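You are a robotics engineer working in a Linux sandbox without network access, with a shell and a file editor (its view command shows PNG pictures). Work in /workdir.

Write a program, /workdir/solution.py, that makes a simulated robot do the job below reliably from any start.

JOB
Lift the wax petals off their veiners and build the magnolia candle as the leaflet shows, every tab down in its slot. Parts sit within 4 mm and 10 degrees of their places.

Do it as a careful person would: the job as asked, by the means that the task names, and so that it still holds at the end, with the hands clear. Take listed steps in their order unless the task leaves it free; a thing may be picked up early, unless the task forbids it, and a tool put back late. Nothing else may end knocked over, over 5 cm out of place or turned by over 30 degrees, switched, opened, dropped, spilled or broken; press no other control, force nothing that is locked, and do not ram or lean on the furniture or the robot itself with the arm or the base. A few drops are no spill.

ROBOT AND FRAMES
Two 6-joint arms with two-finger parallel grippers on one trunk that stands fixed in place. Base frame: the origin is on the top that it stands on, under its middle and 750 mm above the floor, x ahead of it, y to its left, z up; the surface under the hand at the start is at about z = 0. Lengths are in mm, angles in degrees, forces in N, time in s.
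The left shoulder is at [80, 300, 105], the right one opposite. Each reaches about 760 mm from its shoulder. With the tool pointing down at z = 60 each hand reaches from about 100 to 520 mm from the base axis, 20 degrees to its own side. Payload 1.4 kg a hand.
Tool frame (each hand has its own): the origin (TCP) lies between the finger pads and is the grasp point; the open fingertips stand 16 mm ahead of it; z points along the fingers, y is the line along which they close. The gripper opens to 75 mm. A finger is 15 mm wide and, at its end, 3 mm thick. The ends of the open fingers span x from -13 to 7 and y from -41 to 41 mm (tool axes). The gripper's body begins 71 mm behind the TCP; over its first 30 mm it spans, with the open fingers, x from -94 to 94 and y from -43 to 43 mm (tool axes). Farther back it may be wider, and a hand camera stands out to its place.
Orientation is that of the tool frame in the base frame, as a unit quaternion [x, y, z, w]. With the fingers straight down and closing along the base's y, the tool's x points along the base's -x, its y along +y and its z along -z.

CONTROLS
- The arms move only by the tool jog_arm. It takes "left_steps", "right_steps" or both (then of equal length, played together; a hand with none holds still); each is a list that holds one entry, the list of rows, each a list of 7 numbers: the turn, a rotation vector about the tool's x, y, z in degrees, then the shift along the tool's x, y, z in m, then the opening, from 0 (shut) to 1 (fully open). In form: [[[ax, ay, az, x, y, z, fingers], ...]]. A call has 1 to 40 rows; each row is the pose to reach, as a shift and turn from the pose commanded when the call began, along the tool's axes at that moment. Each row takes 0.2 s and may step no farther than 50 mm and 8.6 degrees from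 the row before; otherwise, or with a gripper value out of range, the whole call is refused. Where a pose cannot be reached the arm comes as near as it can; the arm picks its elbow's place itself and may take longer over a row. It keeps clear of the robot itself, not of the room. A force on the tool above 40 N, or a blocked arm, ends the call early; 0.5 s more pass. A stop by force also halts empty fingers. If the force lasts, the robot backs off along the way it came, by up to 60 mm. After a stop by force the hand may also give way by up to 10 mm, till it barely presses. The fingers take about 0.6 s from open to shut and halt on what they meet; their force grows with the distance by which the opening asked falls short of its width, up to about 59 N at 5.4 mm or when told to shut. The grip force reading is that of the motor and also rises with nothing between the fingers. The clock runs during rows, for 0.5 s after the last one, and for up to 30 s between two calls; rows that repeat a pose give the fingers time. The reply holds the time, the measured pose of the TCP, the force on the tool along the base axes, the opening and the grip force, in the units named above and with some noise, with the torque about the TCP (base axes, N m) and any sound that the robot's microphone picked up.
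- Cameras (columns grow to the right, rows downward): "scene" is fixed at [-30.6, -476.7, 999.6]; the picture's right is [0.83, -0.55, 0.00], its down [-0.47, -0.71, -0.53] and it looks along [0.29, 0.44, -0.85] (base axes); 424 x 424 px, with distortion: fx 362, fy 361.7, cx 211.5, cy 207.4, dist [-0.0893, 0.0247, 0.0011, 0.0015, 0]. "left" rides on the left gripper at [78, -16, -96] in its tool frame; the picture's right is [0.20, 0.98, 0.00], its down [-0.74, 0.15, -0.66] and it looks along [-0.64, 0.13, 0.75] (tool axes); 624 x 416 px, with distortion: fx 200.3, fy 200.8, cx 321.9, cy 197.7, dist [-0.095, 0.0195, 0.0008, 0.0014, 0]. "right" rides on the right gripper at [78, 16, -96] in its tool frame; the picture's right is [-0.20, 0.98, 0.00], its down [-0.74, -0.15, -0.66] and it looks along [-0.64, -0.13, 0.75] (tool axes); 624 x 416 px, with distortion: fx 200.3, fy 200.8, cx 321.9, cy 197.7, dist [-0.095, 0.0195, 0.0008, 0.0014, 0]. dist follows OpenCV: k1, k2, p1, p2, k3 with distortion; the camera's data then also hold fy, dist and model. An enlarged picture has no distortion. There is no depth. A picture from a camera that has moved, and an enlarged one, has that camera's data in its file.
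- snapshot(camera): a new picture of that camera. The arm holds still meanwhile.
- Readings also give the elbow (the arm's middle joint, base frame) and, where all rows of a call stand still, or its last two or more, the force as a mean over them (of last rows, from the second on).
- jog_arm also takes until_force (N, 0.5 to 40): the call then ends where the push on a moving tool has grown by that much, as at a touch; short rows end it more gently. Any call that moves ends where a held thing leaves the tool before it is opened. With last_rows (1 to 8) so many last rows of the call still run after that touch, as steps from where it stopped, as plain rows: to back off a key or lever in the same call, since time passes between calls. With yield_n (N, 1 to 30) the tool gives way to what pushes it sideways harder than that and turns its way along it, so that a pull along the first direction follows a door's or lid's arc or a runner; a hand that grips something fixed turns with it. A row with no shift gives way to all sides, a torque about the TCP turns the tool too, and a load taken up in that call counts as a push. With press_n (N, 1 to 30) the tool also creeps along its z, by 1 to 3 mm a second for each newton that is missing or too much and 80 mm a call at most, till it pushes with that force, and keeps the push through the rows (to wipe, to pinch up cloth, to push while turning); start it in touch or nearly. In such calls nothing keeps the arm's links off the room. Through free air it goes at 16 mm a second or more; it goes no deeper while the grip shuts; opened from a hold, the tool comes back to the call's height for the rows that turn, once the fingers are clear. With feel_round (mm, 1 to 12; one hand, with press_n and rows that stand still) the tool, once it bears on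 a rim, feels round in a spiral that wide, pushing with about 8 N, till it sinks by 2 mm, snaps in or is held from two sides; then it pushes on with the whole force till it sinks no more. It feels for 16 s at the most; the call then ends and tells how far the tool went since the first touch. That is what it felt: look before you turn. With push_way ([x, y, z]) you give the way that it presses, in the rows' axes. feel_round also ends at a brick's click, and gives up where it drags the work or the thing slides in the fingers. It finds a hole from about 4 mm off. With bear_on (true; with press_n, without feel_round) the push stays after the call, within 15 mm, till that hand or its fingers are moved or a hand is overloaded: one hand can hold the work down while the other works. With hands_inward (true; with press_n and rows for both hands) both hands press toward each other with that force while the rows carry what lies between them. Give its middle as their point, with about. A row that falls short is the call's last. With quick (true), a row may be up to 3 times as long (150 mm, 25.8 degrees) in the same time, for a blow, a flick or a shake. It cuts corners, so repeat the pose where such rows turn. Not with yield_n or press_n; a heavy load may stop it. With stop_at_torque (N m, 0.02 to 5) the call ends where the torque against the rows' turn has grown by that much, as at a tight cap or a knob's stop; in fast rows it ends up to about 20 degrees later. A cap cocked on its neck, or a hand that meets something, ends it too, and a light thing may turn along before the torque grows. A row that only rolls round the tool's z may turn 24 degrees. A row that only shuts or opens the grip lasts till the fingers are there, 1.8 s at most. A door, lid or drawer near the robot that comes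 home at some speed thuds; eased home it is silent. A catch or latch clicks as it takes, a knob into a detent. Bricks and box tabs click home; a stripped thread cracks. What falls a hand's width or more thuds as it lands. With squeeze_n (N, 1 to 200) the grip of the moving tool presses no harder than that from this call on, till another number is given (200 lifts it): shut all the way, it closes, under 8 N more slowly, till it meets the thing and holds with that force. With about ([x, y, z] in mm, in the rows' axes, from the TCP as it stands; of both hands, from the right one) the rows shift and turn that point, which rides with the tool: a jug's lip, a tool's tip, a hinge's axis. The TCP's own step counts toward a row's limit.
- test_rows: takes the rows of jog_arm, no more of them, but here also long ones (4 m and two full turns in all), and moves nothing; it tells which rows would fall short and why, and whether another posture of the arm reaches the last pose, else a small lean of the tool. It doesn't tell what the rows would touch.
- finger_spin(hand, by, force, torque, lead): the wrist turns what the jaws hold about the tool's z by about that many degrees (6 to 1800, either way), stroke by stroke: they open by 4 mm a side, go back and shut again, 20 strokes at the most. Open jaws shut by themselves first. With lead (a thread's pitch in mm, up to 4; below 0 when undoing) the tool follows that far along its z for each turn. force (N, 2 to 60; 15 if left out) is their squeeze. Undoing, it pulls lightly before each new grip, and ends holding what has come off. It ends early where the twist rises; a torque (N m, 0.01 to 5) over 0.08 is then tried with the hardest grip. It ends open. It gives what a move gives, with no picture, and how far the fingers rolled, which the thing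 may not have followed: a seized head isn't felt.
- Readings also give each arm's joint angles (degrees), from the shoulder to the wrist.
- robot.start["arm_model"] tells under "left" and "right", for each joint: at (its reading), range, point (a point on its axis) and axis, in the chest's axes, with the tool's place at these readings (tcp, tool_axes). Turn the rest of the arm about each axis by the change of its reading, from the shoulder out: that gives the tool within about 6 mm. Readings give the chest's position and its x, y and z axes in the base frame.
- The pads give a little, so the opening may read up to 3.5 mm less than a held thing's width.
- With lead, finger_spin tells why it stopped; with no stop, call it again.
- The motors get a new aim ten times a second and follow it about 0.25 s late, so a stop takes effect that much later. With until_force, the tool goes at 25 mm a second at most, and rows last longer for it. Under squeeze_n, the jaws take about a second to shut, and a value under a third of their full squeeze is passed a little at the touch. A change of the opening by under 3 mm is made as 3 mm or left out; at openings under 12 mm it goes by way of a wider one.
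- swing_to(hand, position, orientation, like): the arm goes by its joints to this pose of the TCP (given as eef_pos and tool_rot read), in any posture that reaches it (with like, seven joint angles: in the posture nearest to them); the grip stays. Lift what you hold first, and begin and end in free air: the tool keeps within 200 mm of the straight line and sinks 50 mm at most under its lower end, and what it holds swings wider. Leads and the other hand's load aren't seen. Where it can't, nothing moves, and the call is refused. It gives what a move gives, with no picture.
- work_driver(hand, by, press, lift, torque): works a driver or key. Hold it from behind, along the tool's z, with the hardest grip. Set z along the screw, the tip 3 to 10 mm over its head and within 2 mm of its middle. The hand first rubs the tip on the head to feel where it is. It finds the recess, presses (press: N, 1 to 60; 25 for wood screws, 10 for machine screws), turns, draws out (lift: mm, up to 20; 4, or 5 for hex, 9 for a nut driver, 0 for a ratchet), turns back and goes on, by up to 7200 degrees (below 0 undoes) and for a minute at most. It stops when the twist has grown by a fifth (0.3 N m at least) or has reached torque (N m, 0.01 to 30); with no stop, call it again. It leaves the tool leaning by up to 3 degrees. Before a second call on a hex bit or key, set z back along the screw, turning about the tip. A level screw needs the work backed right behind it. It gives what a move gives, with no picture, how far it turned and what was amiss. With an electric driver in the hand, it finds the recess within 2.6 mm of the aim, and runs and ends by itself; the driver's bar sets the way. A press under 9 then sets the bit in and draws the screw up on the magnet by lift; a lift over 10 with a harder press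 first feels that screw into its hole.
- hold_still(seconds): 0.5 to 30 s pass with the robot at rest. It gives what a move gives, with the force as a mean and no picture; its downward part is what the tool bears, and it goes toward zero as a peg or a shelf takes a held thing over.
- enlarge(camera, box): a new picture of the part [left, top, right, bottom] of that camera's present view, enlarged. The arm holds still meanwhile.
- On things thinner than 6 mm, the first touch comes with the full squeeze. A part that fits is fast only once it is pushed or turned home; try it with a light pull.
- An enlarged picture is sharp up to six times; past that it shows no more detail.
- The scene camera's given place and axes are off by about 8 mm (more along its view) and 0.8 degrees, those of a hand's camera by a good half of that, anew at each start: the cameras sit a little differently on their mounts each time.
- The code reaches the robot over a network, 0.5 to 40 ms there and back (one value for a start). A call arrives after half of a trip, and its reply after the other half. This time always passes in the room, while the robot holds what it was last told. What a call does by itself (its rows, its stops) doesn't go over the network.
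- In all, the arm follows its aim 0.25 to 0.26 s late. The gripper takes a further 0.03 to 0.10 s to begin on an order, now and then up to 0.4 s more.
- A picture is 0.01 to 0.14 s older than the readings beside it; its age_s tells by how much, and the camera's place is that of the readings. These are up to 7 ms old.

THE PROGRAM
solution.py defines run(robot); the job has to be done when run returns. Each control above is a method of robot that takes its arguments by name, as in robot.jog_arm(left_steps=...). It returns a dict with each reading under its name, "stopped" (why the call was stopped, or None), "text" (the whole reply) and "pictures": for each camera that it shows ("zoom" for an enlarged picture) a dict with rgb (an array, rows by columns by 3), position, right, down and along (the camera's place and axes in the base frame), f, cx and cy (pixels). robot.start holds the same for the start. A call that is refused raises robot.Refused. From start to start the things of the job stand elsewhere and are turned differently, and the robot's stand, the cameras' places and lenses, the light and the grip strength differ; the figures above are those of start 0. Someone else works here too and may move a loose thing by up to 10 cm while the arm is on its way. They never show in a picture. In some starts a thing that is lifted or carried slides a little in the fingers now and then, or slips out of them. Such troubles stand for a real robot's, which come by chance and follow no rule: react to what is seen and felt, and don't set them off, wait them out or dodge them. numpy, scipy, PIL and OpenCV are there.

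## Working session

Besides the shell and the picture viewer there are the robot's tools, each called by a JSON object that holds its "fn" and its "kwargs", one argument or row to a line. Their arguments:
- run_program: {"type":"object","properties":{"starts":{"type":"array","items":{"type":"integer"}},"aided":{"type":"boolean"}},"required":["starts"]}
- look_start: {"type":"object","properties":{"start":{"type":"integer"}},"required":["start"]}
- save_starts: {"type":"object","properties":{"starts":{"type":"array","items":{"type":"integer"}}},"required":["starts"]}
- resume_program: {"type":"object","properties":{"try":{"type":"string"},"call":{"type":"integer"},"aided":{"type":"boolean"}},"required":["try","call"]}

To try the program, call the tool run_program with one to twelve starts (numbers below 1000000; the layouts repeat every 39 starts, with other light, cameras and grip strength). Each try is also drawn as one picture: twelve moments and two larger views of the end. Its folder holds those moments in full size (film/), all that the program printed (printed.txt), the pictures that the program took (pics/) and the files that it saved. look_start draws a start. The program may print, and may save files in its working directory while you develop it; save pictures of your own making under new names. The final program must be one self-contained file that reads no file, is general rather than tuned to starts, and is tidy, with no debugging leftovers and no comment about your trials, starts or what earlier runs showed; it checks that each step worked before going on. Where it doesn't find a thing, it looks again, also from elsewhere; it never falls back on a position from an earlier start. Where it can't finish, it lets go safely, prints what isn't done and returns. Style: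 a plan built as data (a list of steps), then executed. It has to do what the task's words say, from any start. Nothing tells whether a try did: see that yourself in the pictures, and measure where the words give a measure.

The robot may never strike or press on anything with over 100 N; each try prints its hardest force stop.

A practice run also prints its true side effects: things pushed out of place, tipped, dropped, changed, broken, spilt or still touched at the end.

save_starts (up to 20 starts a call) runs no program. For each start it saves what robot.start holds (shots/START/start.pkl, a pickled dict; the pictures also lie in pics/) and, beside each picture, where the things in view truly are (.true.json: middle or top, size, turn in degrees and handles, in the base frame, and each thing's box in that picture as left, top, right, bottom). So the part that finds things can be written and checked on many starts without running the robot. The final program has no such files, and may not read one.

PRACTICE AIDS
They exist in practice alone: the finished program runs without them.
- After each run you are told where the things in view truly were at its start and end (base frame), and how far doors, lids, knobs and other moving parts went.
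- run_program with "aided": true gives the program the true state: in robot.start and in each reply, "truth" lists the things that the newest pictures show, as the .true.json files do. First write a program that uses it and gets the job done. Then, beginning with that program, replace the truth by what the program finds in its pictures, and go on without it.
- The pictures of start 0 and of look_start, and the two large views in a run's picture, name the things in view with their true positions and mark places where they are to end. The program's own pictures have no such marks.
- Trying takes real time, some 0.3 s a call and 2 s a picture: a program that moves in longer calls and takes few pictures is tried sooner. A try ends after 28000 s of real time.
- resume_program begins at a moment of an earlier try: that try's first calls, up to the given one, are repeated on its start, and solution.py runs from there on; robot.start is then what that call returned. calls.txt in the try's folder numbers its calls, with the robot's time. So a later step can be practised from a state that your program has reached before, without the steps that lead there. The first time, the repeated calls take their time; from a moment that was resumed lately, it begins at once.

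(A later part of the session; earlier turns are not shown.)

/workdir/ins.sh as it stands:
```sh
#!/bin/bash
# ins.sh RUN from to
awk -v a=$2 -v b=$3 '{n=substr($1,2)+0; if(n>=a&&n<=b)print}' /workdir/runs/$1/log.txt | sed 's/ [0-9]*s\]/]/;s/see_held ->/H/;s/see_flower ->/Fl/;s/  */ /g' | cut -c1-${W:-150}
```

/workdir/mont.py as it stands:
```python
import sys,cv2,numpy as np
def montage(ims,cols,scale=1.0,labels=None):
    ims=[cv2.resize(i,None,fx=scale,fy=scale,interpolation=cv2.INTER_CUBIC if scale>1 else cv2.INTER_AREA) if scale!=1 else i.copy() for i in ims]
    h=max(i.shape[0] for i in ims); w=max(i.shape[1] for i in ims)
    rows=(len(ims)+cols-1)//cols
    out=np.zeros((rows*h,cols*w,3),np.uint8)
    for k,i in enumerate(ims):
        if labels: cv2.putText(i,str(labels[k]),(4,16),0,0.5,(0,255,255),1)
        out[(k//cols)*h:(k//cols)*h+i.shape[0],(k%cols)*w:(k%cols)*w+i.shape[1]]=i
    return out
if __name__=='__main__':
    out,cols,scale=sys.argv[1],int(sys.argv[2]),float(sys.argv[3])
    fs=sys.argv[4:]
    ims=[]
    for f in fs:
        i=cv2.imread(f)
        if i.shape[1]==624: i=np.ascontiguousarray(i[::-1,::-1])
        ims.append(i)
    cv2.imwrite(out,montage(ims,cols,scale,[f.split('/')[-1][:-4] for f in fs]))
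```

```bash
cd /workdir && ./ins.sh 015_start0 404 440 | grep -v "settle\|Fl "; echo; ./ins.sh 015_start3 487 625 | grep -v "settle\|Fl \|foot"; echo;  ./ins.sh 015_start5 236 362 | grep -v "settle\|Fl \|foot"
```

```text
[405] inspect -> left white petal True 0.96 [210.7 129.84 11.48] yaw -117 tilt 39.0 roll -0.2 low -0.20 true [192.0, 102.0, 2.0] yaw -119.0 tilt 39
[405] choose -> white petal None [210.7 129.84 11.48] right B phi -8 side 0 at [30.52 -0. 20.52] left 1.1
[409] measure -> True 0.92 [210.39 131.2 12.24] yaw -117 tilt 39.6 roll -0.1 low 0.38
[411] measure -> True 0.84 [210.06 131.43 12.2 ] yaw -117 tilt 39.6 roll -0.1 low 0.35
[412] close_on [ 73. 9. 132. -5. -8. 8.] B phi -8 side -0 at [32.11 -0.62 21.08] F [0.7 0. 1.7]
[415] H 0.63 w 53.80 B phi -8 side -0 at [33.15 -0.24 21.06] F [ 0.7 -0.1 -3.2]
[415] insert 3
[417] PRINT seat white petal 5 of 5: the white petal can't be made out between the fingers
[417] back_off 53.80
[418] insert 3
[420] PRINT seat white petal 5 of 5: the white petal can't be made out between the fingers
[420] back_off 53.80
[421] set_down [ 518.11 -173.77 11.68] yaw -150 tilt 39.4 roll 0.0
[425] fetch white petal cpu 27 pics 160
[428] inspect -> right white petal True 0.92 [ 519.02 -175.85 13.52] yaw -150 tilt 39.6 roll 0.2 low 1.59 true [478.0, -198.0, 2.0] yaw -151.0 tilt 39
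[428] choose -> white petal None [ 519.02 -175.85 13.52] right B phi -8 side 0 at [30.52 -0. 20.52] left 1.1
[431] measure -> True 0.50 [ 515.67 -173.93 9.65] yaw -150 tilt 39.3 roll 0.2 low -1.99
[433] measure -> False 0.50 [ 515.67 -173.93 9.65] yaw -150 tilt 39.3 roll 0.2 low -1.99
[433] PRINT seat white petal 5 of 5: the white petal isn't where it was
[433] back_off 65.80
[434] fetch white petal cpu 27 pics 163
[437] inspect -> right white petal True 0.94 [ 516.39 -175.96 12.15] yaw -150 tilt 39.4 roll 0.1 low 0.45 true [478.0, -198.0, 2.0] yaw -151.0 tilt 39
[437] choose -> white petal None [ 516.39 -175.96 12.15] right B phi 0 side 0 at [31.49 -0. 20.38] left 1.1
[440] measure -> True 0.73 [ 515.5 -173.79 9.91] yaw -150 tilt 39.4 roll 0.1 low -1.75

[487] check_seated -> pink petal 4 0.54 [-0.39 1.44 1.54] yaw -1 tilt 1.2 roll -0.6 true [346.0, -89.0, 52.0] yaw -72.0 tilt 4
[487] fetch pink petal cpu 30 pics 181
[487] choose -> pink petal 4 [ 5.62 -17.95 36.51] right B phi -8 side 0 at [21.18 -0. 31.36] left 6.4
[502] close_on [ 36. 21. 89. 70. 9. -67.] B phi -8 side 0 at [20.83 0.41 32. ] F [ 1. -0.3 0.6]
[505] H 0.47 w 38.20 B phi -7 side 0 at [20.29 -0.02 32.3 ] F [-0.4 0.2 -1.2]
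[505] insert 3
[522] check_seated -> pink petal 3 0.30 [0.18 1.98 0.91] yaw 0 tilt 0.8 roll -0.1 true [306.0, -77.0, 52.0] yaw -144.0 tilt 4
[522] fetch pink petal cpu 32 pics 193
[522] choose -> pink petal None [ 186.38 -117.94 9.7 ] left B phi 46 side 0 at [24.76 -0. 32.11] left 5.2
[527] measure -> True 0.89 [ 185.49 -117.24 9.6 ] yaw 79 tilt 60.6 roll 0.7 low 1.08
[529] measure -> True 0.88 [ 185.77 -117.37 10.07] yaw 79 tilt 60.9 roll 0.7 low 1.35
[532] close_on [-69. 27. 94. 48. -10. 28.] B phi 46 side -0 at [24.52 -0.45 31.9 ] F [ 1.3 -2.7 1.1]
[535] H 0.80 w 38.20 B phi 46 side 1 at [24.7 0.25 32.56] F [-0.7 -0.1 -1.6]
[535] set_down [332.71 195.11 7.87] yaw -150 tilt 59.8 roll 0.0
[540] fetch pink petal cpu 33 pics 196
[542] inspect -> left pink petal True 0.78 [332.16 196.12 10.01] yaw -150 tilt 59.8 roll 0.4 low 2.11 true [302.0, 183.0, 2.0] yaw -150.0 tilt 59
[542] choose -> pink petal None [332.16 196.12 10.01] left A phi 34 side 0 at [24.88 0. 32.21] left 5.2
[545] measure -> True 0.77 [331.69 194.08 7.55] yaw -150 tilt 59.5 roll 0.2 low -0.39
[547] measure -> True 0.79 [331.23 194.8 6.71] yaw -150 tilt 59.2 roll 0.1 low -1.28
[554] close_on [-54. -2. 138. 42. 28. 94.] A phi 30 side 0 at [ 3.25 2.72 34.18] F [-6.5 4.2 15.1]
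[555] PRINT seat pink petal 3 of 5: the fingers missed the pink petal
[555] back_off 23.40
[557] fetch pink petal cpu 34 pics 199
[559] inspect -> left pink petal True 0.80 [331.55 193.45 10.11] yaw -150 tilt 59.9 roll 0.1 low 2.25 true [302.0, 183.0, 2.0] yaw -150.0 tilt 59
[559] choose -> pink petal None [331.55 193.45 10.11] left A phi 28 side 0 at [24.55 0. 31.95] left 5.2
[561] measure -> True 0.86 [331.33 193.94 7.47] yaw -150 tilt 59.3 roll 0.3 low -0.51
[563] measure -> True 0.86 [331.46 195.16 6.66] yaw -150 tilt 59.0 roll 0.4 low -1.37
[570] close_on [-56. 1. 141. 38. 33. 92.] A phi 25 side -1 at [12.46 -0.32 30.96] F [-1.8 2.1 7.5]
[571] PRINT seat pink petal 3 of 5: the fingers missed the pink petal
[571] back_off 24.10
[573] fetch pink petal cpu 35 pics 202
[575] inspect -> left pink petal True 0.75 [332.31 195.54 10.25] yaw -150 tilt 59.9 roll -0.1 low 2.38 true [302.0, 183.0, 2.0] yaw -150.0 tilt 59
[575] choose -> pink petal None [332.31 195.54 10.25] left A phi 40 side 0 at [25.19 0. 32.5 ] left 5.2
[577] measure -> True 0.86 [332.07 196.5 7.42] yaw -150 tilt 59.9 roll -0.3 low -0.46
[579] measure -> True 0.81 [332.04 195.19 7.25] yaw -150 tilt 59.8 roll -0.4 low -0.65
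[586] close_on [-50. -2. 137. 45. 21. 99.] A phi 37 side -1 at [11.22 -4.28 32.51] F [-2.7 -3.9 11.8]
[587] PRINT seat pink petal 3 of 5: the fingers missed the pink petal
[587] back_off 21.20
[589] fetch pink petal cpu 37 pics 205
[591] inspect -> left pink petal True 0.80 [331.96 193.52 10.64] yaw -150 tilt 59.9 roll -0.2 low 2.77 true [302.0, 183.0, 2.0] yaw -150.0 tilt 59
[591] choose -> pink petal None [ 477.5 -170.17 8.28] right B phi 76 side -19 at [ 1.08 -1.82 -8.11] TAB left 5.2
[596] measure -> True 0.93 [ 477.67 -169.77 5.24] yaw 95 tilt 59.5 roll 0.5 low -2.73
[598] measure -> True 0.88 [ 478.05 -171.02 4.81] yaw 95 tilt 59.5 roll 0.5 low -3.14
[599] close_on [ 5. 24. 108. 31. 14. 93.] B phi 76 side -19 at [-1.96 -1.07 -6.11] F [-0.2 -0.6 4. ]
[602] H 0.61 w 9.40 B phi 72 side -17 at [-1.88 -1.32 -6.67] F [-0.1 0.1 -1.3]
[602] set_down [ 195.11 -232.71 7.87] yaw 120 tilt 59.8 roll 0.0
[609] fetch pink petal cpu 38 pics 209
[611] inspect -> right pink petal True 0.89 [ 194.9 -231.04 8.54] yaw 121 tilt 58.2 roll 0.6 low 0.36 true [176.0, -211.0, 2.0] yaw 121.0 tilt 59
[611] choose -> pink petal None [ 194.9 -231.04 8.54] right A phi 28 side 0 at [24.55 0. 31.95] left 5.2
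[614] measure -> True 0.93 [ 196.19 -229.12 7.86] yaw 121 tilt 58.9 roll 0.6 low -0.20
[616] measure -> True 0.90 [ 196.1 -228.98 7.7 ] yaw 121 tilt 59.0 roll 0.6 low -0.34
[623] close_on [ 78. 9. 134. 63. -22. -36.] A phi 28 side 1 at [22.9 1.05 32.79] F [-2.1 2.9 3. ]

[236] check_seated -> white petal 4 0.81 [-0.22 2.58 3.56] yaw 0 tilt 3.6 roll -0.3 true [385.0, -191.0, 39.0] yaw -36.0 tilt 4
[236] fetch white petal cpu 16 pics 97
[236] choose -> white petal None [534.56 149.35 7.71] left B phi 0 side 0 at [31.49 -0. 20.38] left 2.1
[239] measure -> True 0.96 [534.72 147.56 7.62] yaw 165 tilt 38.9 roll -0.2 low -4.07
[241] measure -> True 0.96 [534.6 147.46 7.65] yaw 165 tilt 38.9 roll -0.3 low -4.05
[242] close_on [-18. 21. 111. 9. 2. -5.] B phi -0 side 0 at [30.49 -0.74 20.08] F [-0.5 -0.4 1.8]
[245] H 0.91 w 54.10 B phi -0 side -1 at [30.51 -0.03 20.06] F [ 0.2 0.4 -2.5]
[245] set_down [234.46 -66. 11.68] yaw 180 tilt 39.4 roll 0.0
[250] fetch white petal cpu 17 pics 100
[252] inspect -> left white petal True 0.92 [229.98 -64.98 12.57] yaw 179 tilt 37.9 roll 0.1 low 0.76 true [203.0, -67.0, 2.0] yaw -180.0 tilt 39
[252] choose -> white petal None [229.98 -64.98 12.57] right A phi 16 side 0 at [34.4 0. 20.79] left 2.1
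[256] measure -> True 0.92 [229.91 -65.83 13.57] yaw -180 tilt 38.8 roll -0.5 low 1.83
[258] measure -> True 0.95 [229.57 -65.81 13.64] yaw -180 tilt 38.8 roll -0.5 low 1.91
[260] close_on [ 86. -1. 137. 40. -23. -92.] A phi 16 side -0 at [34.43 0.89 20.81] F [-0.8 -0.3 0.5]
[262] STOPPED jog_arm stopped in row 9 (right hand): the held thing left the tool; the commanded pose is now the measured one
[263] PRINT seat white petal 4 of 5: the right arm stopped short: stopped in row 9 (right hand): the held thing left the tool; the commanded pose is n
[263] back_off 28.80
[265] fetch white petal cpu 18 pics 103
[265] scan [184.96 4.42 0. ]
[269] identify -> [187.71 -69.49 6.56] white petal 0.90 [226.49 -67.12 13.38] yaw 180 tilt 39.0 roll -0.2
[271] inspect -> right white petal True 0.93 [228.25 -67.14 13.43] yaw 179 tilt 38.7 roll -0.4 low 1.68 true [199.0, -67.0, 2.0] yaw 180.0 tilt 39
[271] choose -> white petal None [228.25 -67.14 13.43] right A phi 16 side 0 at [34.4 0. 20.79] left 2.1
[274] measure -> True 0.94 [226. -66.41 13.51] yaw 180 tilt 38.8 roll -0.6 low 1.77
[276] measure -> True 0.94 [225.71 -66.28 13.62] yaw 180 tilt 38.8 roll -0.6 low 1.88
[278] close_on [ 86. -1. 137. 41. -23. -91.] A phi 16 side 0 at [33.9 0.16 20.56] F [-0.5 0.6 -0.9]
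[280] STOPPED jog_arm stopped in row 7 (right hand): the held thing left the tool; the commanded pose is now the measured one
[281] PRINT seat white petal 4 of 5: the right arm stopped short: stopped in row 7 (right hand): the held thing left the tool; the commanded pose is n
[281] back_off 32.30
[283] fetch white petal cpu 19 pics 108
[283] scan [184.96 4.42 0. ]
[287] identify -> [189.35 -64.8 6.56] white petal 0.94 [225.6 -65.78 13.65] yaw 179 tilt 38.7 roll -0.4
[289] inspect -> right white petal True 0.91 [225.51 -64.03 13.89] yaw 179 tilt 38.7 roll -0.7 low 2.13 true [198.0, -65.0, 2.0] yaw 179.0 tilt 39
[289] choose -> white petal None [225.51 -64.03 13.89] right A phi 16 side 0 at [34.4 0. 20.79] left 2.1
[292] measure -> True 0.92 [224.89 -64.3 13.75] yaw 179 tilt 38.8 roll -0.6 low 2.02
[294] measure -> True 0.96 [224.66 -64.09 13.92] yaw 179 tilt 38.8 roll -0.7 low 2.18
[295] close_on [ 87. 0. 136. 42. -23. -89.] A phi 16 side 0 at [34.55 0.93 21.37] F [0.8 0.4 1.8]
[298] H 0.91 w 54.10 A phi 16 side -0 at [34.32 0.07 21.3 ] F [ 0. -0.4 -2.2]
[298] insert 0
[314] PRINT seat white petal 4 of 5: the white petal didn't enter its slot
[314] back_off 54.10
[315] insert 0
[330] check_seated -> white petal 0 0.89 [0.04 2.48 4.06] yaw -0 tilt 4.1 roll -0.0 true [385.0, -119.0, 39.0] yaw 36.0 tilt 4
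[330] fetch white petal cpu 21 pics 127
[330] choose -> white petal None [116.42 120.15 12.94] left B phi 48 side 0 at [36.85 -0. 22.33] left 1.0
[334] measure -> True 0.92 [117.66 121.75 12.6 ] yaw 92 tilt 39.0 roll 0.7 low 0.88
[336] measure -> True 0.91 [116.71 121.15 12.66] yaw 92 tilt 39.3 roll 0.7 low 0.97
[337] TEXT left hand out of reach, approached as far as the arm can: row 3 (row 3: the arm would meet the robot's body; short by 4.0 mm and 0.0 degree
[338] PRINT seat white petal 5 of 5: the left arm stopped short: None
[338] back_off 65.90
[339] fetch white petal cpu 21 pics 129
[341] inspect -> left white petal True 0.91 [117.2 121.19 13.29] yaw 92 tilt 39.2 roll 1.0 low 1.58 true [116.0, 147.0, 2.0] yaw 93.0 tilt 39
[341] choose -> white petal None [117.2 121.19 13.29] left B phi 39 side 0 at [ 0.5 -0. -13.67] TAB left 1.0
[343] measure -> True 0.91 [118.39 120.3 12.62] yaw 92 tilt 39.2 roll 0.6 low 0.93
[345] measure -> True 0.92 [118.13 120.14 12.66] yaw 92 tilt 39.3 roll 0.5 low 0.98
[346] close_on [-75. -2. 131. 51. -1. 10.] B phi 39 side -0 at [ 1.4 0.28 -12.95] F [0.5 0.7 1.8]
[349] H 0.91 w 9.00 B phi 39 side -1 at [ 0.79 0.07 -13.26] F [ 0. 0.3 -2. ]
[349] set_down [214.46 70. 11.68] yaw 180 tilt 39.4 roll 0.0
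[354] fetch white petal cpu 22 pics 133
[356] inspect -> left white petal True 0.87 [212.02 70.39 12.14] yaw 180 tilt 37.7 roll 0.0 low 0.31 true [184.0, 67.0, 2.0] yaw -180.0 tilt 39
[356] choose -> white petal None [212.02 70.39 12.14] right B phi 0 side 0 at [31.49 -0. 20.38] left 1.0
[360] measure -> True 0.95 [212.87 68.66 15.52] yaw -180 tilt 38.9 roll -0.7 low 3.79
[362] measure -> True 0.86 [212.43 69. 16.24] yaw -180 tilt 38.9 roll -0.8 low 4.51
```

```bash
cd /workdir && ./ins.sh 015_start8 323 345 | grep -v "settle\|Fl \|foot"; ./ins.sh 015_start8 442 546 | grep -v "settle\|Fl \|foot\|back_off\|fetch"; python3 shot.py 015_start0 413 417 433 015_start3 531 535 545 015_start8 446 448 544 -c 3 -s 0.8
```

```text
[323] check_seated -> heart 0 0.68 [-1.38 1.53 0.58] yaw 20 tilt 0.5 roll -0.4 true [335.0, -155.0, 50.0] yaw -141.0 tilt 0
[323] fetch pink petal cpu 21 pics 128
[325] inspect -> right pink petal True 0.91 [ 193.28 -184.32 7.97] yaw -173 tilt 58.5 roll -0.4 low -0.15 true [170.0, -188.0, 2.0] yaw -173.0 tilt 59
[327] inspect -> right pink petal True 0.94 [ 324.67 -268.97 6.96] yaw 63 tilt 59.3 roll 0.4 low -1.02 true [334.0, -248.0, 2.0] yaw 63.0 tilt 59
[329] inspect -> right pink petal True 0.91 [ 456.23 -260.55 7.45] yaw 21 tilt 59.9 roll 0.2 low -0.42 true [477.0, -255.0, 2.0] yaw 20.0 tilt 59
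[331] inspect -> right pink petal True 0.89 [ 179.18 -525.43 10.18] yaw 83 tilt 60.1 roll 0.6 low 2.21 true [186.0, -504.0, 2.0] yaw 83.0 tilt 59
[333] inspect -> right pink petal True 0.91 [ 299.35 -588.52 10.47] yaw 153 tilt 59.8 roll 0.6 low 2.57 true [280.0, -576.0, 2.0] yaw 153.0 tilt 59
[333] choose -> pink petal None [ 193.28 -184.32 7.97] right B phi 16 side 0 at [22.85 -0. 31.26] left 8.0
[333] PRINT seat pink petal 1 of 5: no free way for the right arm
[333] back_off 74.80
[334] fetch pink petal cpu 23 pics 133
[336] inspect -> right pink petal True 0.88 [ 190.56 -185.09 9.13] yaw -173 tilt 58.2 roll -0.4 low 0.95 true [170.0, -188.0, 2.0] yaw -173.0 tilt 59
[336] choose -> pink petal None [ 299.35 -588.52 10.47] right B phi 28 side 0 at [23.67 -0. 31.48] left 8.0
[338] measure -> True 0.84 [ 298.3 -587.48 8.17] yaw 153 tilt 60.0 roll 0.9 low 0.27
[340] measure -> True 0.80 [ 299.28 -586.76 8.09] yaw 153 tilt 59.9 roll 0.9 low 0.17
[341] close_on [-57. 2. 130. 19. 14. -27.] B phi 28 side 0 at [22.59 0.48 32.89] F [-1.2 -0.7 1.8]
[344] H 0.90 w 38.00 B phi 28 side -2 at [22.8 -0.38 33.34] F [-0.3 -0.1 -2.9]
[344] insert 4
[442] check_seated -> pink petal 0 0.78 [-0.45 2.46 3.12] yaw 1 tilt 2.8 roll 1.0 true [371.0, -156.0, 52.0] yaw 0.0 tilt 4
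[442] choose -> pink petal None [ 190.56 -185.09 9.13] right B phi 46 side 0 at [24.76 -0. 32.11] left 3.8
[444] measure -> False 0.88 [ 190.56 -185.09 9.13] yaw -173 tilt 58.2 roll -0.4 low 0.95
[444] PRINT seat pink petal 4 of 5: the pink petal isn't where it was
[447] scan [ 164.45 -188.25 6.67]
[450] identify -> [ 133.16 -105.55 4.68] pink petal 0.67 [151.8 -83.91 10.51] yaw -124 tilt 64.5 roll -38.2
[450] inspect -> right pink petal False 0.00 [ 190.57 -185.11 9.13] yaw -173 tilt 58.2 roll -0.4 low 0.95 true [136.0, -101.0, 10.0] yaw -129.0 tilt 1
[452] inspect -> right pink petal True 0.63 [151.04 -80.32 7.15] yaw -129 tilt 60.4 roll 0.4 low -1.12 true [136.0, -101.0, 10.0] yaw -129.0 tilt 131
[452] choose -> pink petal None [151.04 -80.32 7.15] right B phi 52 side 0 at [25.08 -0. 32.39] left 3.8
[454] measure -> False 0.63 [151.04 -80.32 7.15] yaw -129 tilt 60.4 roll 0.4 low -1.12
[454] PRINT seat pink petal 4 of 5: the pink petal isn't where it was
[457] inspect -> right pink petal True 0.54 [150.69 -81.49 6.93] yaw -129 tilt 59.8 roll -0.2 low -0.95 true [136.0, -101.0, 10.0] yaw -129.0 tilt 131
[457] choose -> pink petal None [150.69 -81.49 6.93] right B phi 46 side 0 at [24.76 -0. 32.11] left 3.8
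[459] measure -> False 0.54 [150.69 -81.49 6.93] yaw -129 tilt 59.8 roll -0.2 low -0.95
[459] PRINT seat pink petal 4 of 5: the pink petal isn't where it was
[462] inspect -> right pink petal True 0.55 [150.61 -81.27 6.49] yaw -129 tilt 60.0 roll -1.3 low -1.44 true [136.0, -101.0, 10.0] yaw -129.0 tilt 131
[462] choose -> pink petal None [ 324.67 -268.97 6.96] right A phi 88 side 0 at [ 1.1 0. -7.49] TAB left 3.8
[464] measure -> True 0.90 [ 324.09 -267.81 6.39] yaw 64 tilt 59.7 roll 0.2 low -1.50
[466] measure -> True 0.61 [ 323.37 -266.95 6.85] yaw 64 tilt 59.7 roll 0.2 low -1.04
[467] close_on [ -3. -4. 134. 39. 25. -64.] A phi 88 side 0 at [ 0.91 0.1 -6.88] F [ 0.8 -2. 2. ]
[470] H 0.62 w 9.40 A phi 88 side -0 at [ 1.26 0.25 -6.96] F [-0.2 -0.7 -1.2]
[470] set_down [ 174. -327.77 7.87] yaw -90 tilt 59.8 roll 0.0
[477] inspect -> right pink petal True 0.93 [ 172.77 -327.3 7.96] yaw -91 tilt 58.8 roll -0.6 low -0.12 true [174.0, -351.0, 2.0] yaw -92.0 tilt 59
[477] choose -> pink petal None [ 172.77 -327.3 7.96] right A phi 28 side 0 at [24.55 0. 31.95] left 3.8
[479] measure -> True 0.94 [ 172.03 -325.62 8.61] yaw -91 tilt 59.8 roll -0.9 low 0.67
[481] measure -> True 0.87 [ 172.35 -326.39 8.77] yaw -91 tilt 59.9 roll -0.9 low 0.85
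[485] close_on [-61. 11. 133. 65. 14. 27.] A phi 28 side 0 at [22.51 -0.81 31.81] F [-0.6 0.3 0.8]
[488] H 0.92 w 38.00 A phi 28 side -0 at [22.53 0.02 31.82] F [ 0.5 0.2 -1.3]
[488] insert 1
[502] check_seated -> pink petal 1 0.68 [-0.38 1.85 2.82] yaw 2 tilt 2.3 roll 0.2 true [346.0, -121.0, 52.0] yaw 72.0 tilt 4
[502] choose -> pink petal None [150.61 -81.27 6.49] right B phi 60 side 0 at [ 2.74 -0. -9.35] TAB left 2.4
[504] measure -> False 0.55 [150.61 -81.27 6.49] yaw -129 tilt 60.0 roll -1.3 low -1.44
[504] PRINT seat pink petal 5 of 5: the pink petal isn't where it was
[507] inspect -> right pink petal True 0.59 [150.78 -81.26 6.38] yaw -126 tilt 46.9 roll 17.1 low -4.26 true [136.0, -101.0, 10.0] yaw -129.0 tilt 131
[507] choose -> pink petal None [150.78 -81.26 6.38] right B phi 4 side 0 at [22.01 -0. 31.22] left 2.4
[507] PRINT seat pink petal 5 of 5: no free way for the right arm
[510] inspect -> right pink petal True 0.58 [150.7 -80.45 4.48] yaw -127 tilt 47.2 roll 15.7 low -6.10 true [136.0, -101.0, 10.0] yaw -129.0 tilt 131
[510] choose -> pink petal None [150.7 -80.45 4.48] right B phi 4 side 0 at [22.01 -0. 31.22] left 2.4
[510] PRINT seat pink petal 5 of 5: no free way for the right arm
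[513] inspect -> right pink petal True 0.62 [150.36 -80.98 3.6 ] yaw -129 tilt 47.0 roll -3.2 low -6.50 true [136.0, -101.0, 10.0] yaw -129.0 tilt 131
[513] choose -> pink petal None [150.36 -80.98 3.6 ] right B phi 10 side 0 at [22.43 -0. 31.22] left 2.4
[515] measure -> False 0.62 [150.36 -80.98 3.6 ] yaw -129 tilt 47.0 roll -3.2 low -6.50
[515] PRINT seat pink petal 5 of 5: the pink petal isn't where it was
[518] inspect -> right pink petal True 0.53 [150.39 -81.42 6.85] yaw -129 tilt 59.8 roll -0.2 low -1.02 true [136.0, -101.0, 10.0] yaw -129.0 tilt 131
[518] choose -> pink petal None [150.39 -81.42 6.85] right B phi 75 side 0 at [ 1.35 -0. -8.28] TAB left 2.4
[520] measure -> False 0.53 [150.39 -81.42 6.85] yaw -129 tilt 59.8 roll -0.2 low -1.02
[520] PRINT seat pink petal 5 of 5: the pink petal isn't where it was
[523] inspect -> right pink petal True 0.57 [151.15 -80.9 7.22] yaw -129 tilt 60.1 roll -0.1 low -0.75 true [136.0, -101.0, 10.0] yaw -129.0 tilt 131
[523] choose -> pink petal None [151.15 -80.9 7.22] left A phi 88 side 0 at [ 1.1 0. -7.49] TAB left 2.4
[527] measure -> False 0.57 [151.15 -80.9 7.22] yaw -129 tilt 60.1 roll -0.1 low -0.75
[527] PRINT seat pink petal 5 of 5: the pink petal isn't where it was
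[530] scan [ 134.52 -101.17 3.91]
[533] identify -> [ 138.14 -102.86 4.68] pink petal 0.59 [151.37 -83.49 4.15] yaw -130 tilt 43.6 roll -4.1
[533] inspect -> left pink petal False 0.52 [150.76 -82.67 8.64] yaw -129 tilt 59.5 roll -1.6 low 0.61 true [136.0, -101.0, 10.0] yaw -129.0 tilt 131
[535] inspect -> left pink petal True 0.61 [149.64 -84.31 5.47] yaw -130 tilt 44.1 roll -6.0 low -5.18 true [136.0, -101.0, 10.0] yaw -129.0 tilt 131
[535] choose -> pink petal None [149.64 -84.31 5.47] right B phi 4 side 0 at [22.01 -0. 31.22] left 2.4
[539] measure -> False 0.61 [149.64 -84.31 5.47] yaw -130 tilt 44.1 roll -6.0 low -5.18
[539] PRINT seat pink petal 5 of 5: the pink petal isn't where it was
[542] inspect -> right pink petal True 0.57 [150.95 -80.93 6.53] yaw -129 tilt 59.9 roll -0.3 low -1.34 true [136.0, -101.0, 10.0] yaw -129.0 tilt 131
[542] choose -> pink petal None [150.95 -80.93 6.53] right B phi 52 side 0 at [25.08 -0. 32.39] left 2.4
[544] measure -> False 0.57 [150.95 -80.93 6.53] yaw -129 tilt 59.9 roll -0.3 low -1.34
[544] PRINT seat pink petal 5 of 5: the pink petal isn't where it was
[546] PRINT Not done: seat pink petal 5 of 5
[546] END cpu 44 pics 208
```

View /workdir/v/s.png

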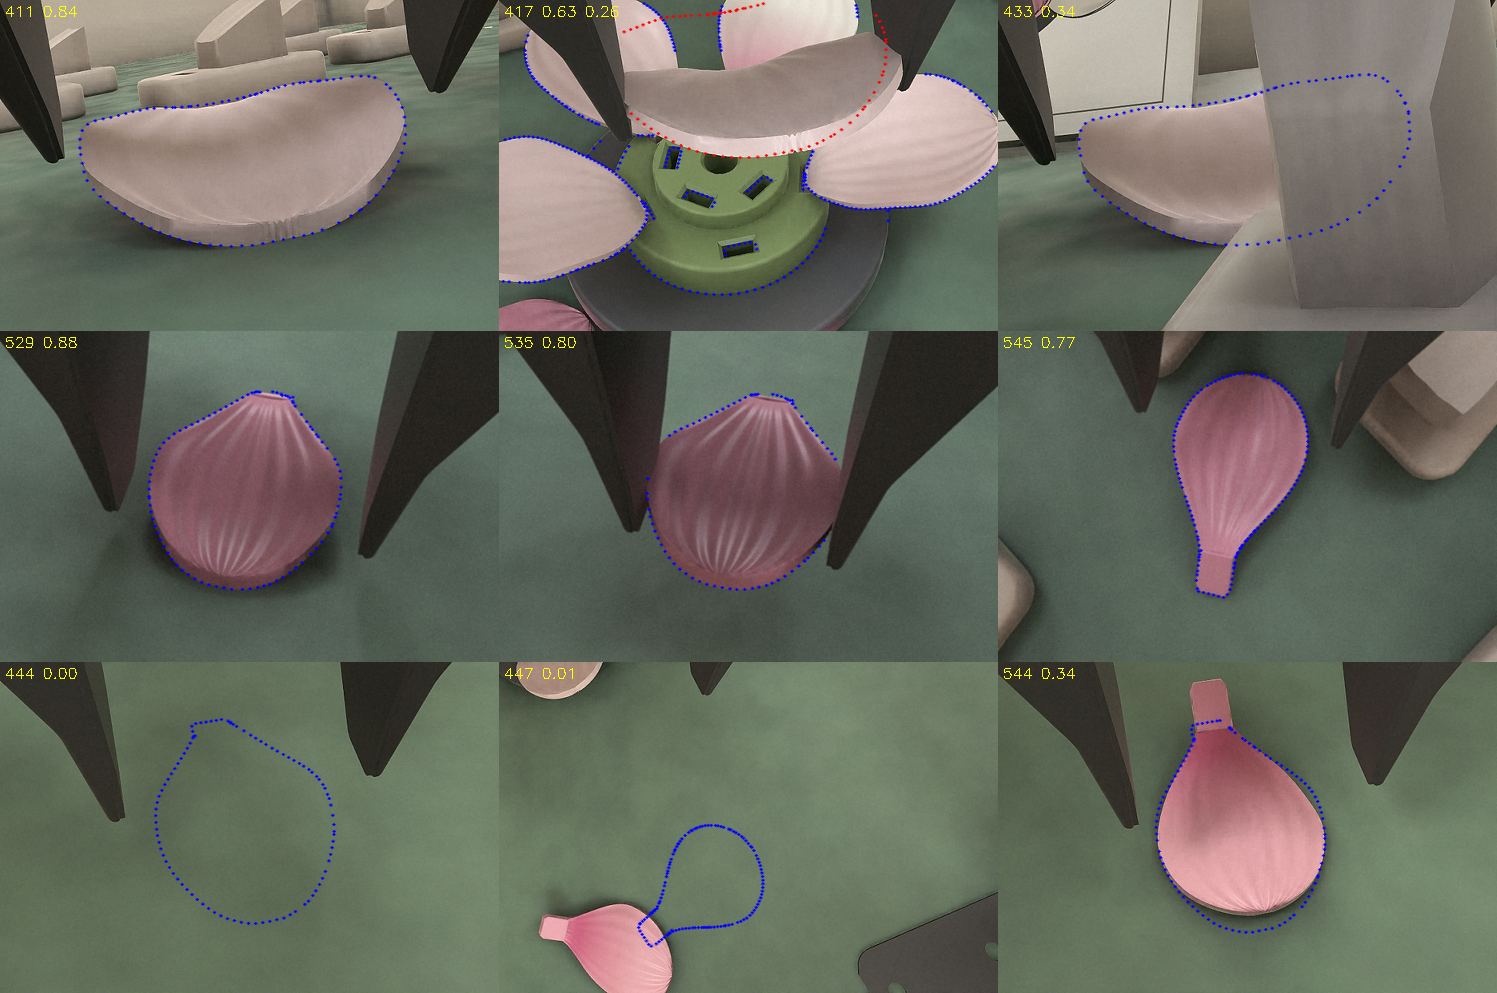

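```bash
cd /workdir && ls && wc -l parts/* && cat build.sh && cat parts/a_geometry.py parts/b_arm.py
```

```text
__pycache__
build.sh
exp
ins.sh
lib.py
mont.py
parts
pics
plot.py
runs
shot.py
shots
show.py
solution.py
src
start0
v
  104 parts/a_geometry.py
  195 parts/b_arm.py
  156 parts/c_room.py
  161 parts/d_shapes.py
  151 parts/e_vision.py
  221 parts/f_finding.py
  189 parts/g_planning.py
  243 parts/h_workshop.py
  335 parts/i_building.py
 1755 total
#!/bin/bash
cd /workdir; cat parts/*.py > lib.py
if [ "$1" == "final" ]; then cp lib.py solution.py; elif [ "$1" == "dev" ]; then cat lib.py exp/harness.py > solution.py; fi
"""Builds the magnolia candle: white petals, then the heart, then pink petals.

The hand cameras fit shape models to the outlines that they see. That calibrates the arms on
the flower base, finds the parts, and measures each held part against its slot before it goes in.
Lengths are in mm and angles in degrees; a pose is a 4 x 4 matrix, a twist is (radians, mm).
"""
import functools
import itertools
from dataclasses import dataclass, field

import cv2
import numpy as np
from scipy.interpolate import CubicSpline
from scipy.ndimage import gaussian_filter1d
from scipy.optimize import least_squares
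from scipy.spatial.transform import Rotation

cv2.setNumThreads(1)


class Setback(Exception):
    """A step went wrong in a way that a fresh look and another try may mend."""


# ---------------------------------------------------------------- geometry

DOWN = np.diag([-1.0, 1.0, -1.0])
UP = np.array([0.0, 0.0, 1.0])


def rot(axis, degrees):
    angle = np.radians(np.asarray(degrees, float))
    i = "xyz".index(axis)
    j, k = (i + 1) % 3, (i + 2) % 3
    R = np.zeros(angle.shape + (3, 3))
    R[..., i, i] = 1
    R[..., j, j] = R[..., k, k] = np.cos(angle)
    R[..., k, j] = np.sin(angle)
    R[..., j, k] = -R[..., k, j]
    return R


def pose(R=np.eye(3), at=(0, 0, 0)):
    at = np.asarray(at, float)
    T = np.zeros(np.broadcast_shapes(R.shape[:-2], at.shape[:-1]) + (4, 4))
    T[..., :3, :3], T[..., :3, 3], T[..., 3, 3] = R, at, 1
    return T


def inv(T):
    R = np.swapaxes(T[..., :3, :3], -1, -2)
    return pose(R, -(R @ T[..., :3, 3:])[..., 0])


def apply(T, points):
    """Maps one point or a list of points through one pose or a stack of poses."""
    points = np.asarray(points, float)
    if points.ndim == 1:
        return T[..., :3, :3] @ points + T[..., :3, 3]
    return points @ np.swapaxes(T[..., :3, :3], -1, -2) + T[..., None, :3, 3]


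def raised(T, height):
    return pose(at=np.multiply.outer(height, UP)) @ T


def from_twist(twist):
    return pose(Rotation.from_rotvec(twist[..., :3]).as_matrix(), twist[..., 3:])


def to_twist(T):
    return np.concatenate([Rotation.from_matrix(T[..., :3, :3]).as_rotvec(), T[..., :3, 3]], -1)


def adjoint(T):
    """Carries a twist from the frame T to the frame in which T is given."""
    R = T[:3, :3]
    return np.block([[R, np.zeros((3, 3))], [np.cross(T[:3, 3], R.T).T, R]])


def spread(degrees, mm):
    """Covariance of a twist, from its standard deviations."""
    return np.diag(np.r_[np.radians(degrees) * np.ones(3), mm * np.ones(3)] ** 2)


def norm(v):
    return np.linalg.norm(v, axis=-1)


def unit(v):
    return v / np.maximum(norm(v), 1e-9)[..., None]


def angle_between(a, b):
    return np.degrees(np.arccos(np.clip((unit(a) * unit(b)).sum(-1), -1, 1)))


def heading(T):
    return np.degrees(np.arctan2(T[..., 1, 0], T[..., 0, 0]))


def grid(*axes):
    """All combinations of the given values, one row each."""
    return np.stack(np.meshgrid(*axes, indexing="ij"), -1).reshape(-1, len(axes)).astype(float)


# ---------------------------------------------------------------- arms

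SIDES = {"left": 1.0, "right": -1.0}
UPPER_ARM, FOREARM, WRIST = 264.0, np.array([245.0, 0, 60]), 74.0
WRIST_TO_TCP = np.array([44.0, 0, 166.3])
JOINT_LOW = np.array([-140.0, -60, 2, -88, -75, -118])
JOINT_HIGH = np.array([140.0, 118, 170, 88, 75, 118])
FULL_OPENING = 75.0
JOINT_SCATTER = 0.12        # how far friction lets a joint stop from where it was sent
JOINT_SETS = np.array(list(itertools.product([False, True], repeat=6)))


def chain(side, q):
    """Elbow, wrist and tool pose at the joint angles q."""
    R = rot("z", q[..., 0])
    shoulder = [60, 300 * side, 105] + R @ [20, 0, 0]
    R = R @ rot("y", q[..., 1])
    elbow = shoulder + R @ [0, 0, UPPER_ARM]
    R = R @ rot("y", q[..., 2] - 90)
    wrist = elbow + R @ FOREARM
    R = R @ rot("y", q[..., 3] - 90)
    wrist = wrist - R @ [0, 0, WRIST]
    R = R @ rot("x", q[..., 4]) @ DOWN @ rot("z", q[..., 5])
    return elbow, wrist, pose(R, wrist + R @ WRIST_TO_TCP)


def forward(side, q):
    return chain(side, q)[2]


def inverse(side, T):
    """Joint angles for the tool pose T; NaN where it is out of reach."""
    x, y, z = np.moveaxis(apply(T, -WRIST_TO_TCP) - [60, 300 * side, 105], -1, 0)
    yaw = np.arctan2(y, x)
    Q = rot("z", -np.degrees(yaw)) @ T[..., :3, :3] @ DOWN
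    lean = np.arctan2(Q[..., 0, 2], Q[..., 2, 2])
    out, up = np.hypot(x, y) - 20 + WRIST * np.sin(lean), z + WRIST * np.cos(lean)
    forearm = norm(FOREARM)
    cosine = (out ** 2 + up ** 2 - UPPER_ARM ** 2 - forearm ** 2) / (2 * UPPER_ARM * forearm)
    bend = np.arccos(np.where(abs(cosine) <= 1, cosine, np.nan))
    lift = np.arctan2(out, up) - np.arctan2(forearm * np.sin(bend), UPPER_ARM + forearm * cosine)
    elbow = bend + np.arctan2(FOREARM[2], FOREARM[0])
    return np.degrees(np.stack([yaw, lift, elbow, lean + np.pi - lift - elbow,
                                np.arcsin(np.clip(-Q[..., 1, 2], -1, 1)),
                                -np.arctan2(Q[..., 1, 0], Q[..., 1, 1])], -1))


def margin(q):
    """Degrees left before the nearest joint limit."""
    return np.nan_to_num(np.minimum(q - JOINT_LOW, JOINT_HIGH - q).min(-1), nan=-99.0)


def camera_pose(data):
    return pose(np.c_[data["right"], data["down"], data["along"]], data["position"])


class Arm:
    """One arm. Joint angles are as the motors read them, poses are calibrated."""

    def __init__(self, robot, name):
        self.robot, self.name, self.side = robot, name, SIDES[name]
        self.offsets, self.mount_error = np.zeros(6), np.zeros(6)
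        self.band_bias, self.balance = np.zeros((2, 6)), np.ones(3, np.float32)
        self.opening = FULL_OPENING
        self.read(robot.start)
        self.command = self.q
        self.lens = robot.start["pictures"][name]
        self.nominal_mount = inv(forward(self.side, self.q)) @ camera_pose(self.lens)

    def read(self, reply):
        s, j = self.side, reply[self.name + "_joint angles"]
        q = np.array([-s * j[0], j[1], j[3], j[4], s * (j[5] - 90), -s * j[6]])
        tcp = forward(s, q)[:3, 3]
        J = (forward(s, q + 0.01 * np.eye(6))[:, :3, 3] - tcp) / 0.01
        self.q = q + J @ np.linalg.solve(J.T @ J + 4 * np.eye(3), reply[self.name + "_eef_pos"] - tcp)
        self.width = reply[self.name + "_gripper_width"]

    @property
    def mount(self):
        return self.nominal_mount @ from_twist(self.mount_error)

    def tool(self, q=None):
        return forward(self.side, (self.q if q is None else q) + self.offsets)

    def solve(self, T):
        return inverse(self.side, T) - self.offsets

    def band(self, q, direction):
        """How far the command must lead each joint for it to move against its friction."""
        reach = norm(chain(self.side, q)[1][..., :2] - [60, 300 * self.side])
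        half = np.zeros_like(q) + [0.36, 0, 0.75, 0.7, 0.65, 0.58]
        half[..., 1] = np.clip(0.1 + 0.0026 * reach, 0.5, 1.5)
        bias = self.band_bias
        return direction * (half + (bias[0] - bias[1]) / 2) + bias.mean(0)

    def synchronise(self):
        """Makes the robot's commanded pose known: the pose where the arm stands."""
        T, s = forward(self.side, self.q), self.side
        q = self.command = self.q
        try:
            self.read(self.robot.swing_to(
                hand=self.name, position=T[:3, 3].tolist(),
                orientation=Rotation.from_matrix(T[:3, :3]).as_quat().tolist(),
                like=[float(a) for a in (-s * q[0], q[1], 0, q[2], q[3], 90 + s * q[4], -s * q[5])]))
        except self.robot.Refused:
            self.read(self.robot.hold_still(seconds=0.5))

    def send(self, commands, **options):
        """Plays joint commands as rows; raises Setback if the robot didn't follow them all."""
        rows = []
        for a, b in zip([self.command, *commands], commands):
            parts = int(self.steps(a, b, 44, 8.0) + 1)
            rows += list(np.linspace(a, b, parts + 1)[1:])
        for first in range(0, len(rows), 21):
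            chunk = np.array(rows[first:first + 21])
            twists = to_twist(inv(forward(self.side, self.command)) @ forward(self.side, chunk))
            steps = np.c_[np.degrees(twists[:, :3]), twists[:, 3:] / 1000,
                          np.full(len(chunk), self.opening / FULL_OPENING)]
            try:
                reply = self.robot.jog_arm(**{self.name + "_steps": [steps.tolist()]}, **options)
            except self.robot.Refused as refusal:
                self.synchronise()
                raise Setback(f"a move was refused: {refusal}")
            self.read(reply)
            self.command = chunk[-1]
            if reply["stopped"] or "short by" in reply["text"]:
                self.synchronise()
                raise Setback(f"the {self.name} arm stopped short: {reply['stopped']}")

    def steps(self, a, b, mm, degrees):
        """Length of the joint move from a to b, in steps of at most the given size."""
        T = forward(self.side, np.linspace(a, b, 5))
        twists = to_twist(inv(T[:-1]) @ T[1:])
        return 4 * max(norm(twists[:, 3:]).max() / mm, np.degrees(norm(twists[:, :3])).max() / degrees)

    def follow(self, waypoints, pace=36.0, rest=2):
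        """Moves through joint waypoints at up to pace mm a row, leading each joint by its friction."""
        start, commands, direction = self.q, [], np.zeros(6)
        for a, b in zip([start, *waypoints], waypoints):
            direction = np.where(abs(b - a) > 0.02, np.sign(b - a), direction)
            parts = int(self.steps(a, b, pace, min(7.0, pace / 2.5)) + 1)
            path = np.linspace(a, b, parts + 1)[1 if commands else 0:]
            commands += list(path + self.band(path, direction))
        self.send(commands + commands[-1:] * rest)
        moved = (direction != 0) & (abs(self.q - start) > 0.08) & (rest > 0)
        lag = np.clip(self.command - self.q - self.band(self.q, direction), -0.3, 0.3)
        self.band_bias[0] += 0.35 * lag * (moved & (direction > 0))
        self.band_bias[1] += 0.35 * lag * (moved & (direction < 0))
        self.band_bias = np.clip(self.band_bias, -0.5, 0.5)

    def rates(self, frame):
        """Turn and shift of a frame that rides on the tool, per degree of each joint, in base axes."""
        here, moved = self.tool() @ frame, self.tool(self.q + 0.01 * np.eye(6)) @ frame
        turns = Rotation.from_matrix(moved[:, :3, :3] @ here[:3, :3].T).as_rotvec(degrees=True)
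        return np.c_[turns, moved[:, :3, 3] - here[:3, 3]].T / 0.01

    def miss(self, frame, goal):
        """Turn (degrees) and shift that would bring a frame on the tool to its goal."""
        here = self.tool() @ frame
        turn = Rotation.from_matrix(goal[:3, :3] @ here[:3, :3].T).as_rotvec(degrees=True)
        return np.r_[turn, goal[:3, 3] - here[:3, 3]]

    def correction(self, frame, goal, tolerance):
        """The joint move that best mends the miss, given that every joint that moves adds scatter."""
        J, miss = self.rates(frame) / tolerance[:, None], self.miss(frame, goal) / tolerance
        sets = J * JOINT_SETS[:, None, :]
        moves = np.linalg.pinv(sets) @ miss
        moves = np.clip(self.q + moves, JOINT_LOW + 1.5, JOINT_HIGH - 1.5) - self.q
        cost = norm(moves @ J.T - miss) ** 2 + JOINT_SCATTER ** 2 * (sets ** 2).sum((1, 2))
        best = cost[1:].argmin() + 1
        return moves[best] * JOINT_SETS[best]

    def settle(self, frame, goal, tolerance, tries=6):
        """Nudges a frame on the tool to within tolerance (turns, then shifts) of its goal."""
        tolerance, shove = np.asarray(tolerance, float), np.zeros(6)
        for _ in range(tries):
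            if (abs(self.miss(frame, goal)) <= tolerance).all():
                return True
            before, move = self.q, self.correction(frame, goal, tolerance)
            self.follow([before + move + np.sign(move) * (shove - 0.04) * (abs(move) > 0.04)], pace=6, rest=1)
            shove = np.where((abs(move) > 0.02) & (abs(self.q - before) < 0.04), shove + 0.1, 0)
        return bool((abs(self.miss(frame, goal)) <= tolerance).all())

    def move(self, frame, goal, pace=8):
        """A short move that takes a frame on the tool to its goal."""
        q = self.solve(goal @ inv(frame))
        if margin(q) < -1.5:
            raise Setback(f"the {self.name} arm can't reach that pose")
        self.follow([np.clip(q, JOINT_LOW + 1.2, JOINT_HIGH - 1.2)], pace, rest=1)

    def set_fingers(self, opening, **options):
        self.opening = float(np.clip(opening, 0, FULL_OPENING))
        self.send([self.q + self.band(self.q, 0)] * 6, **options)
```

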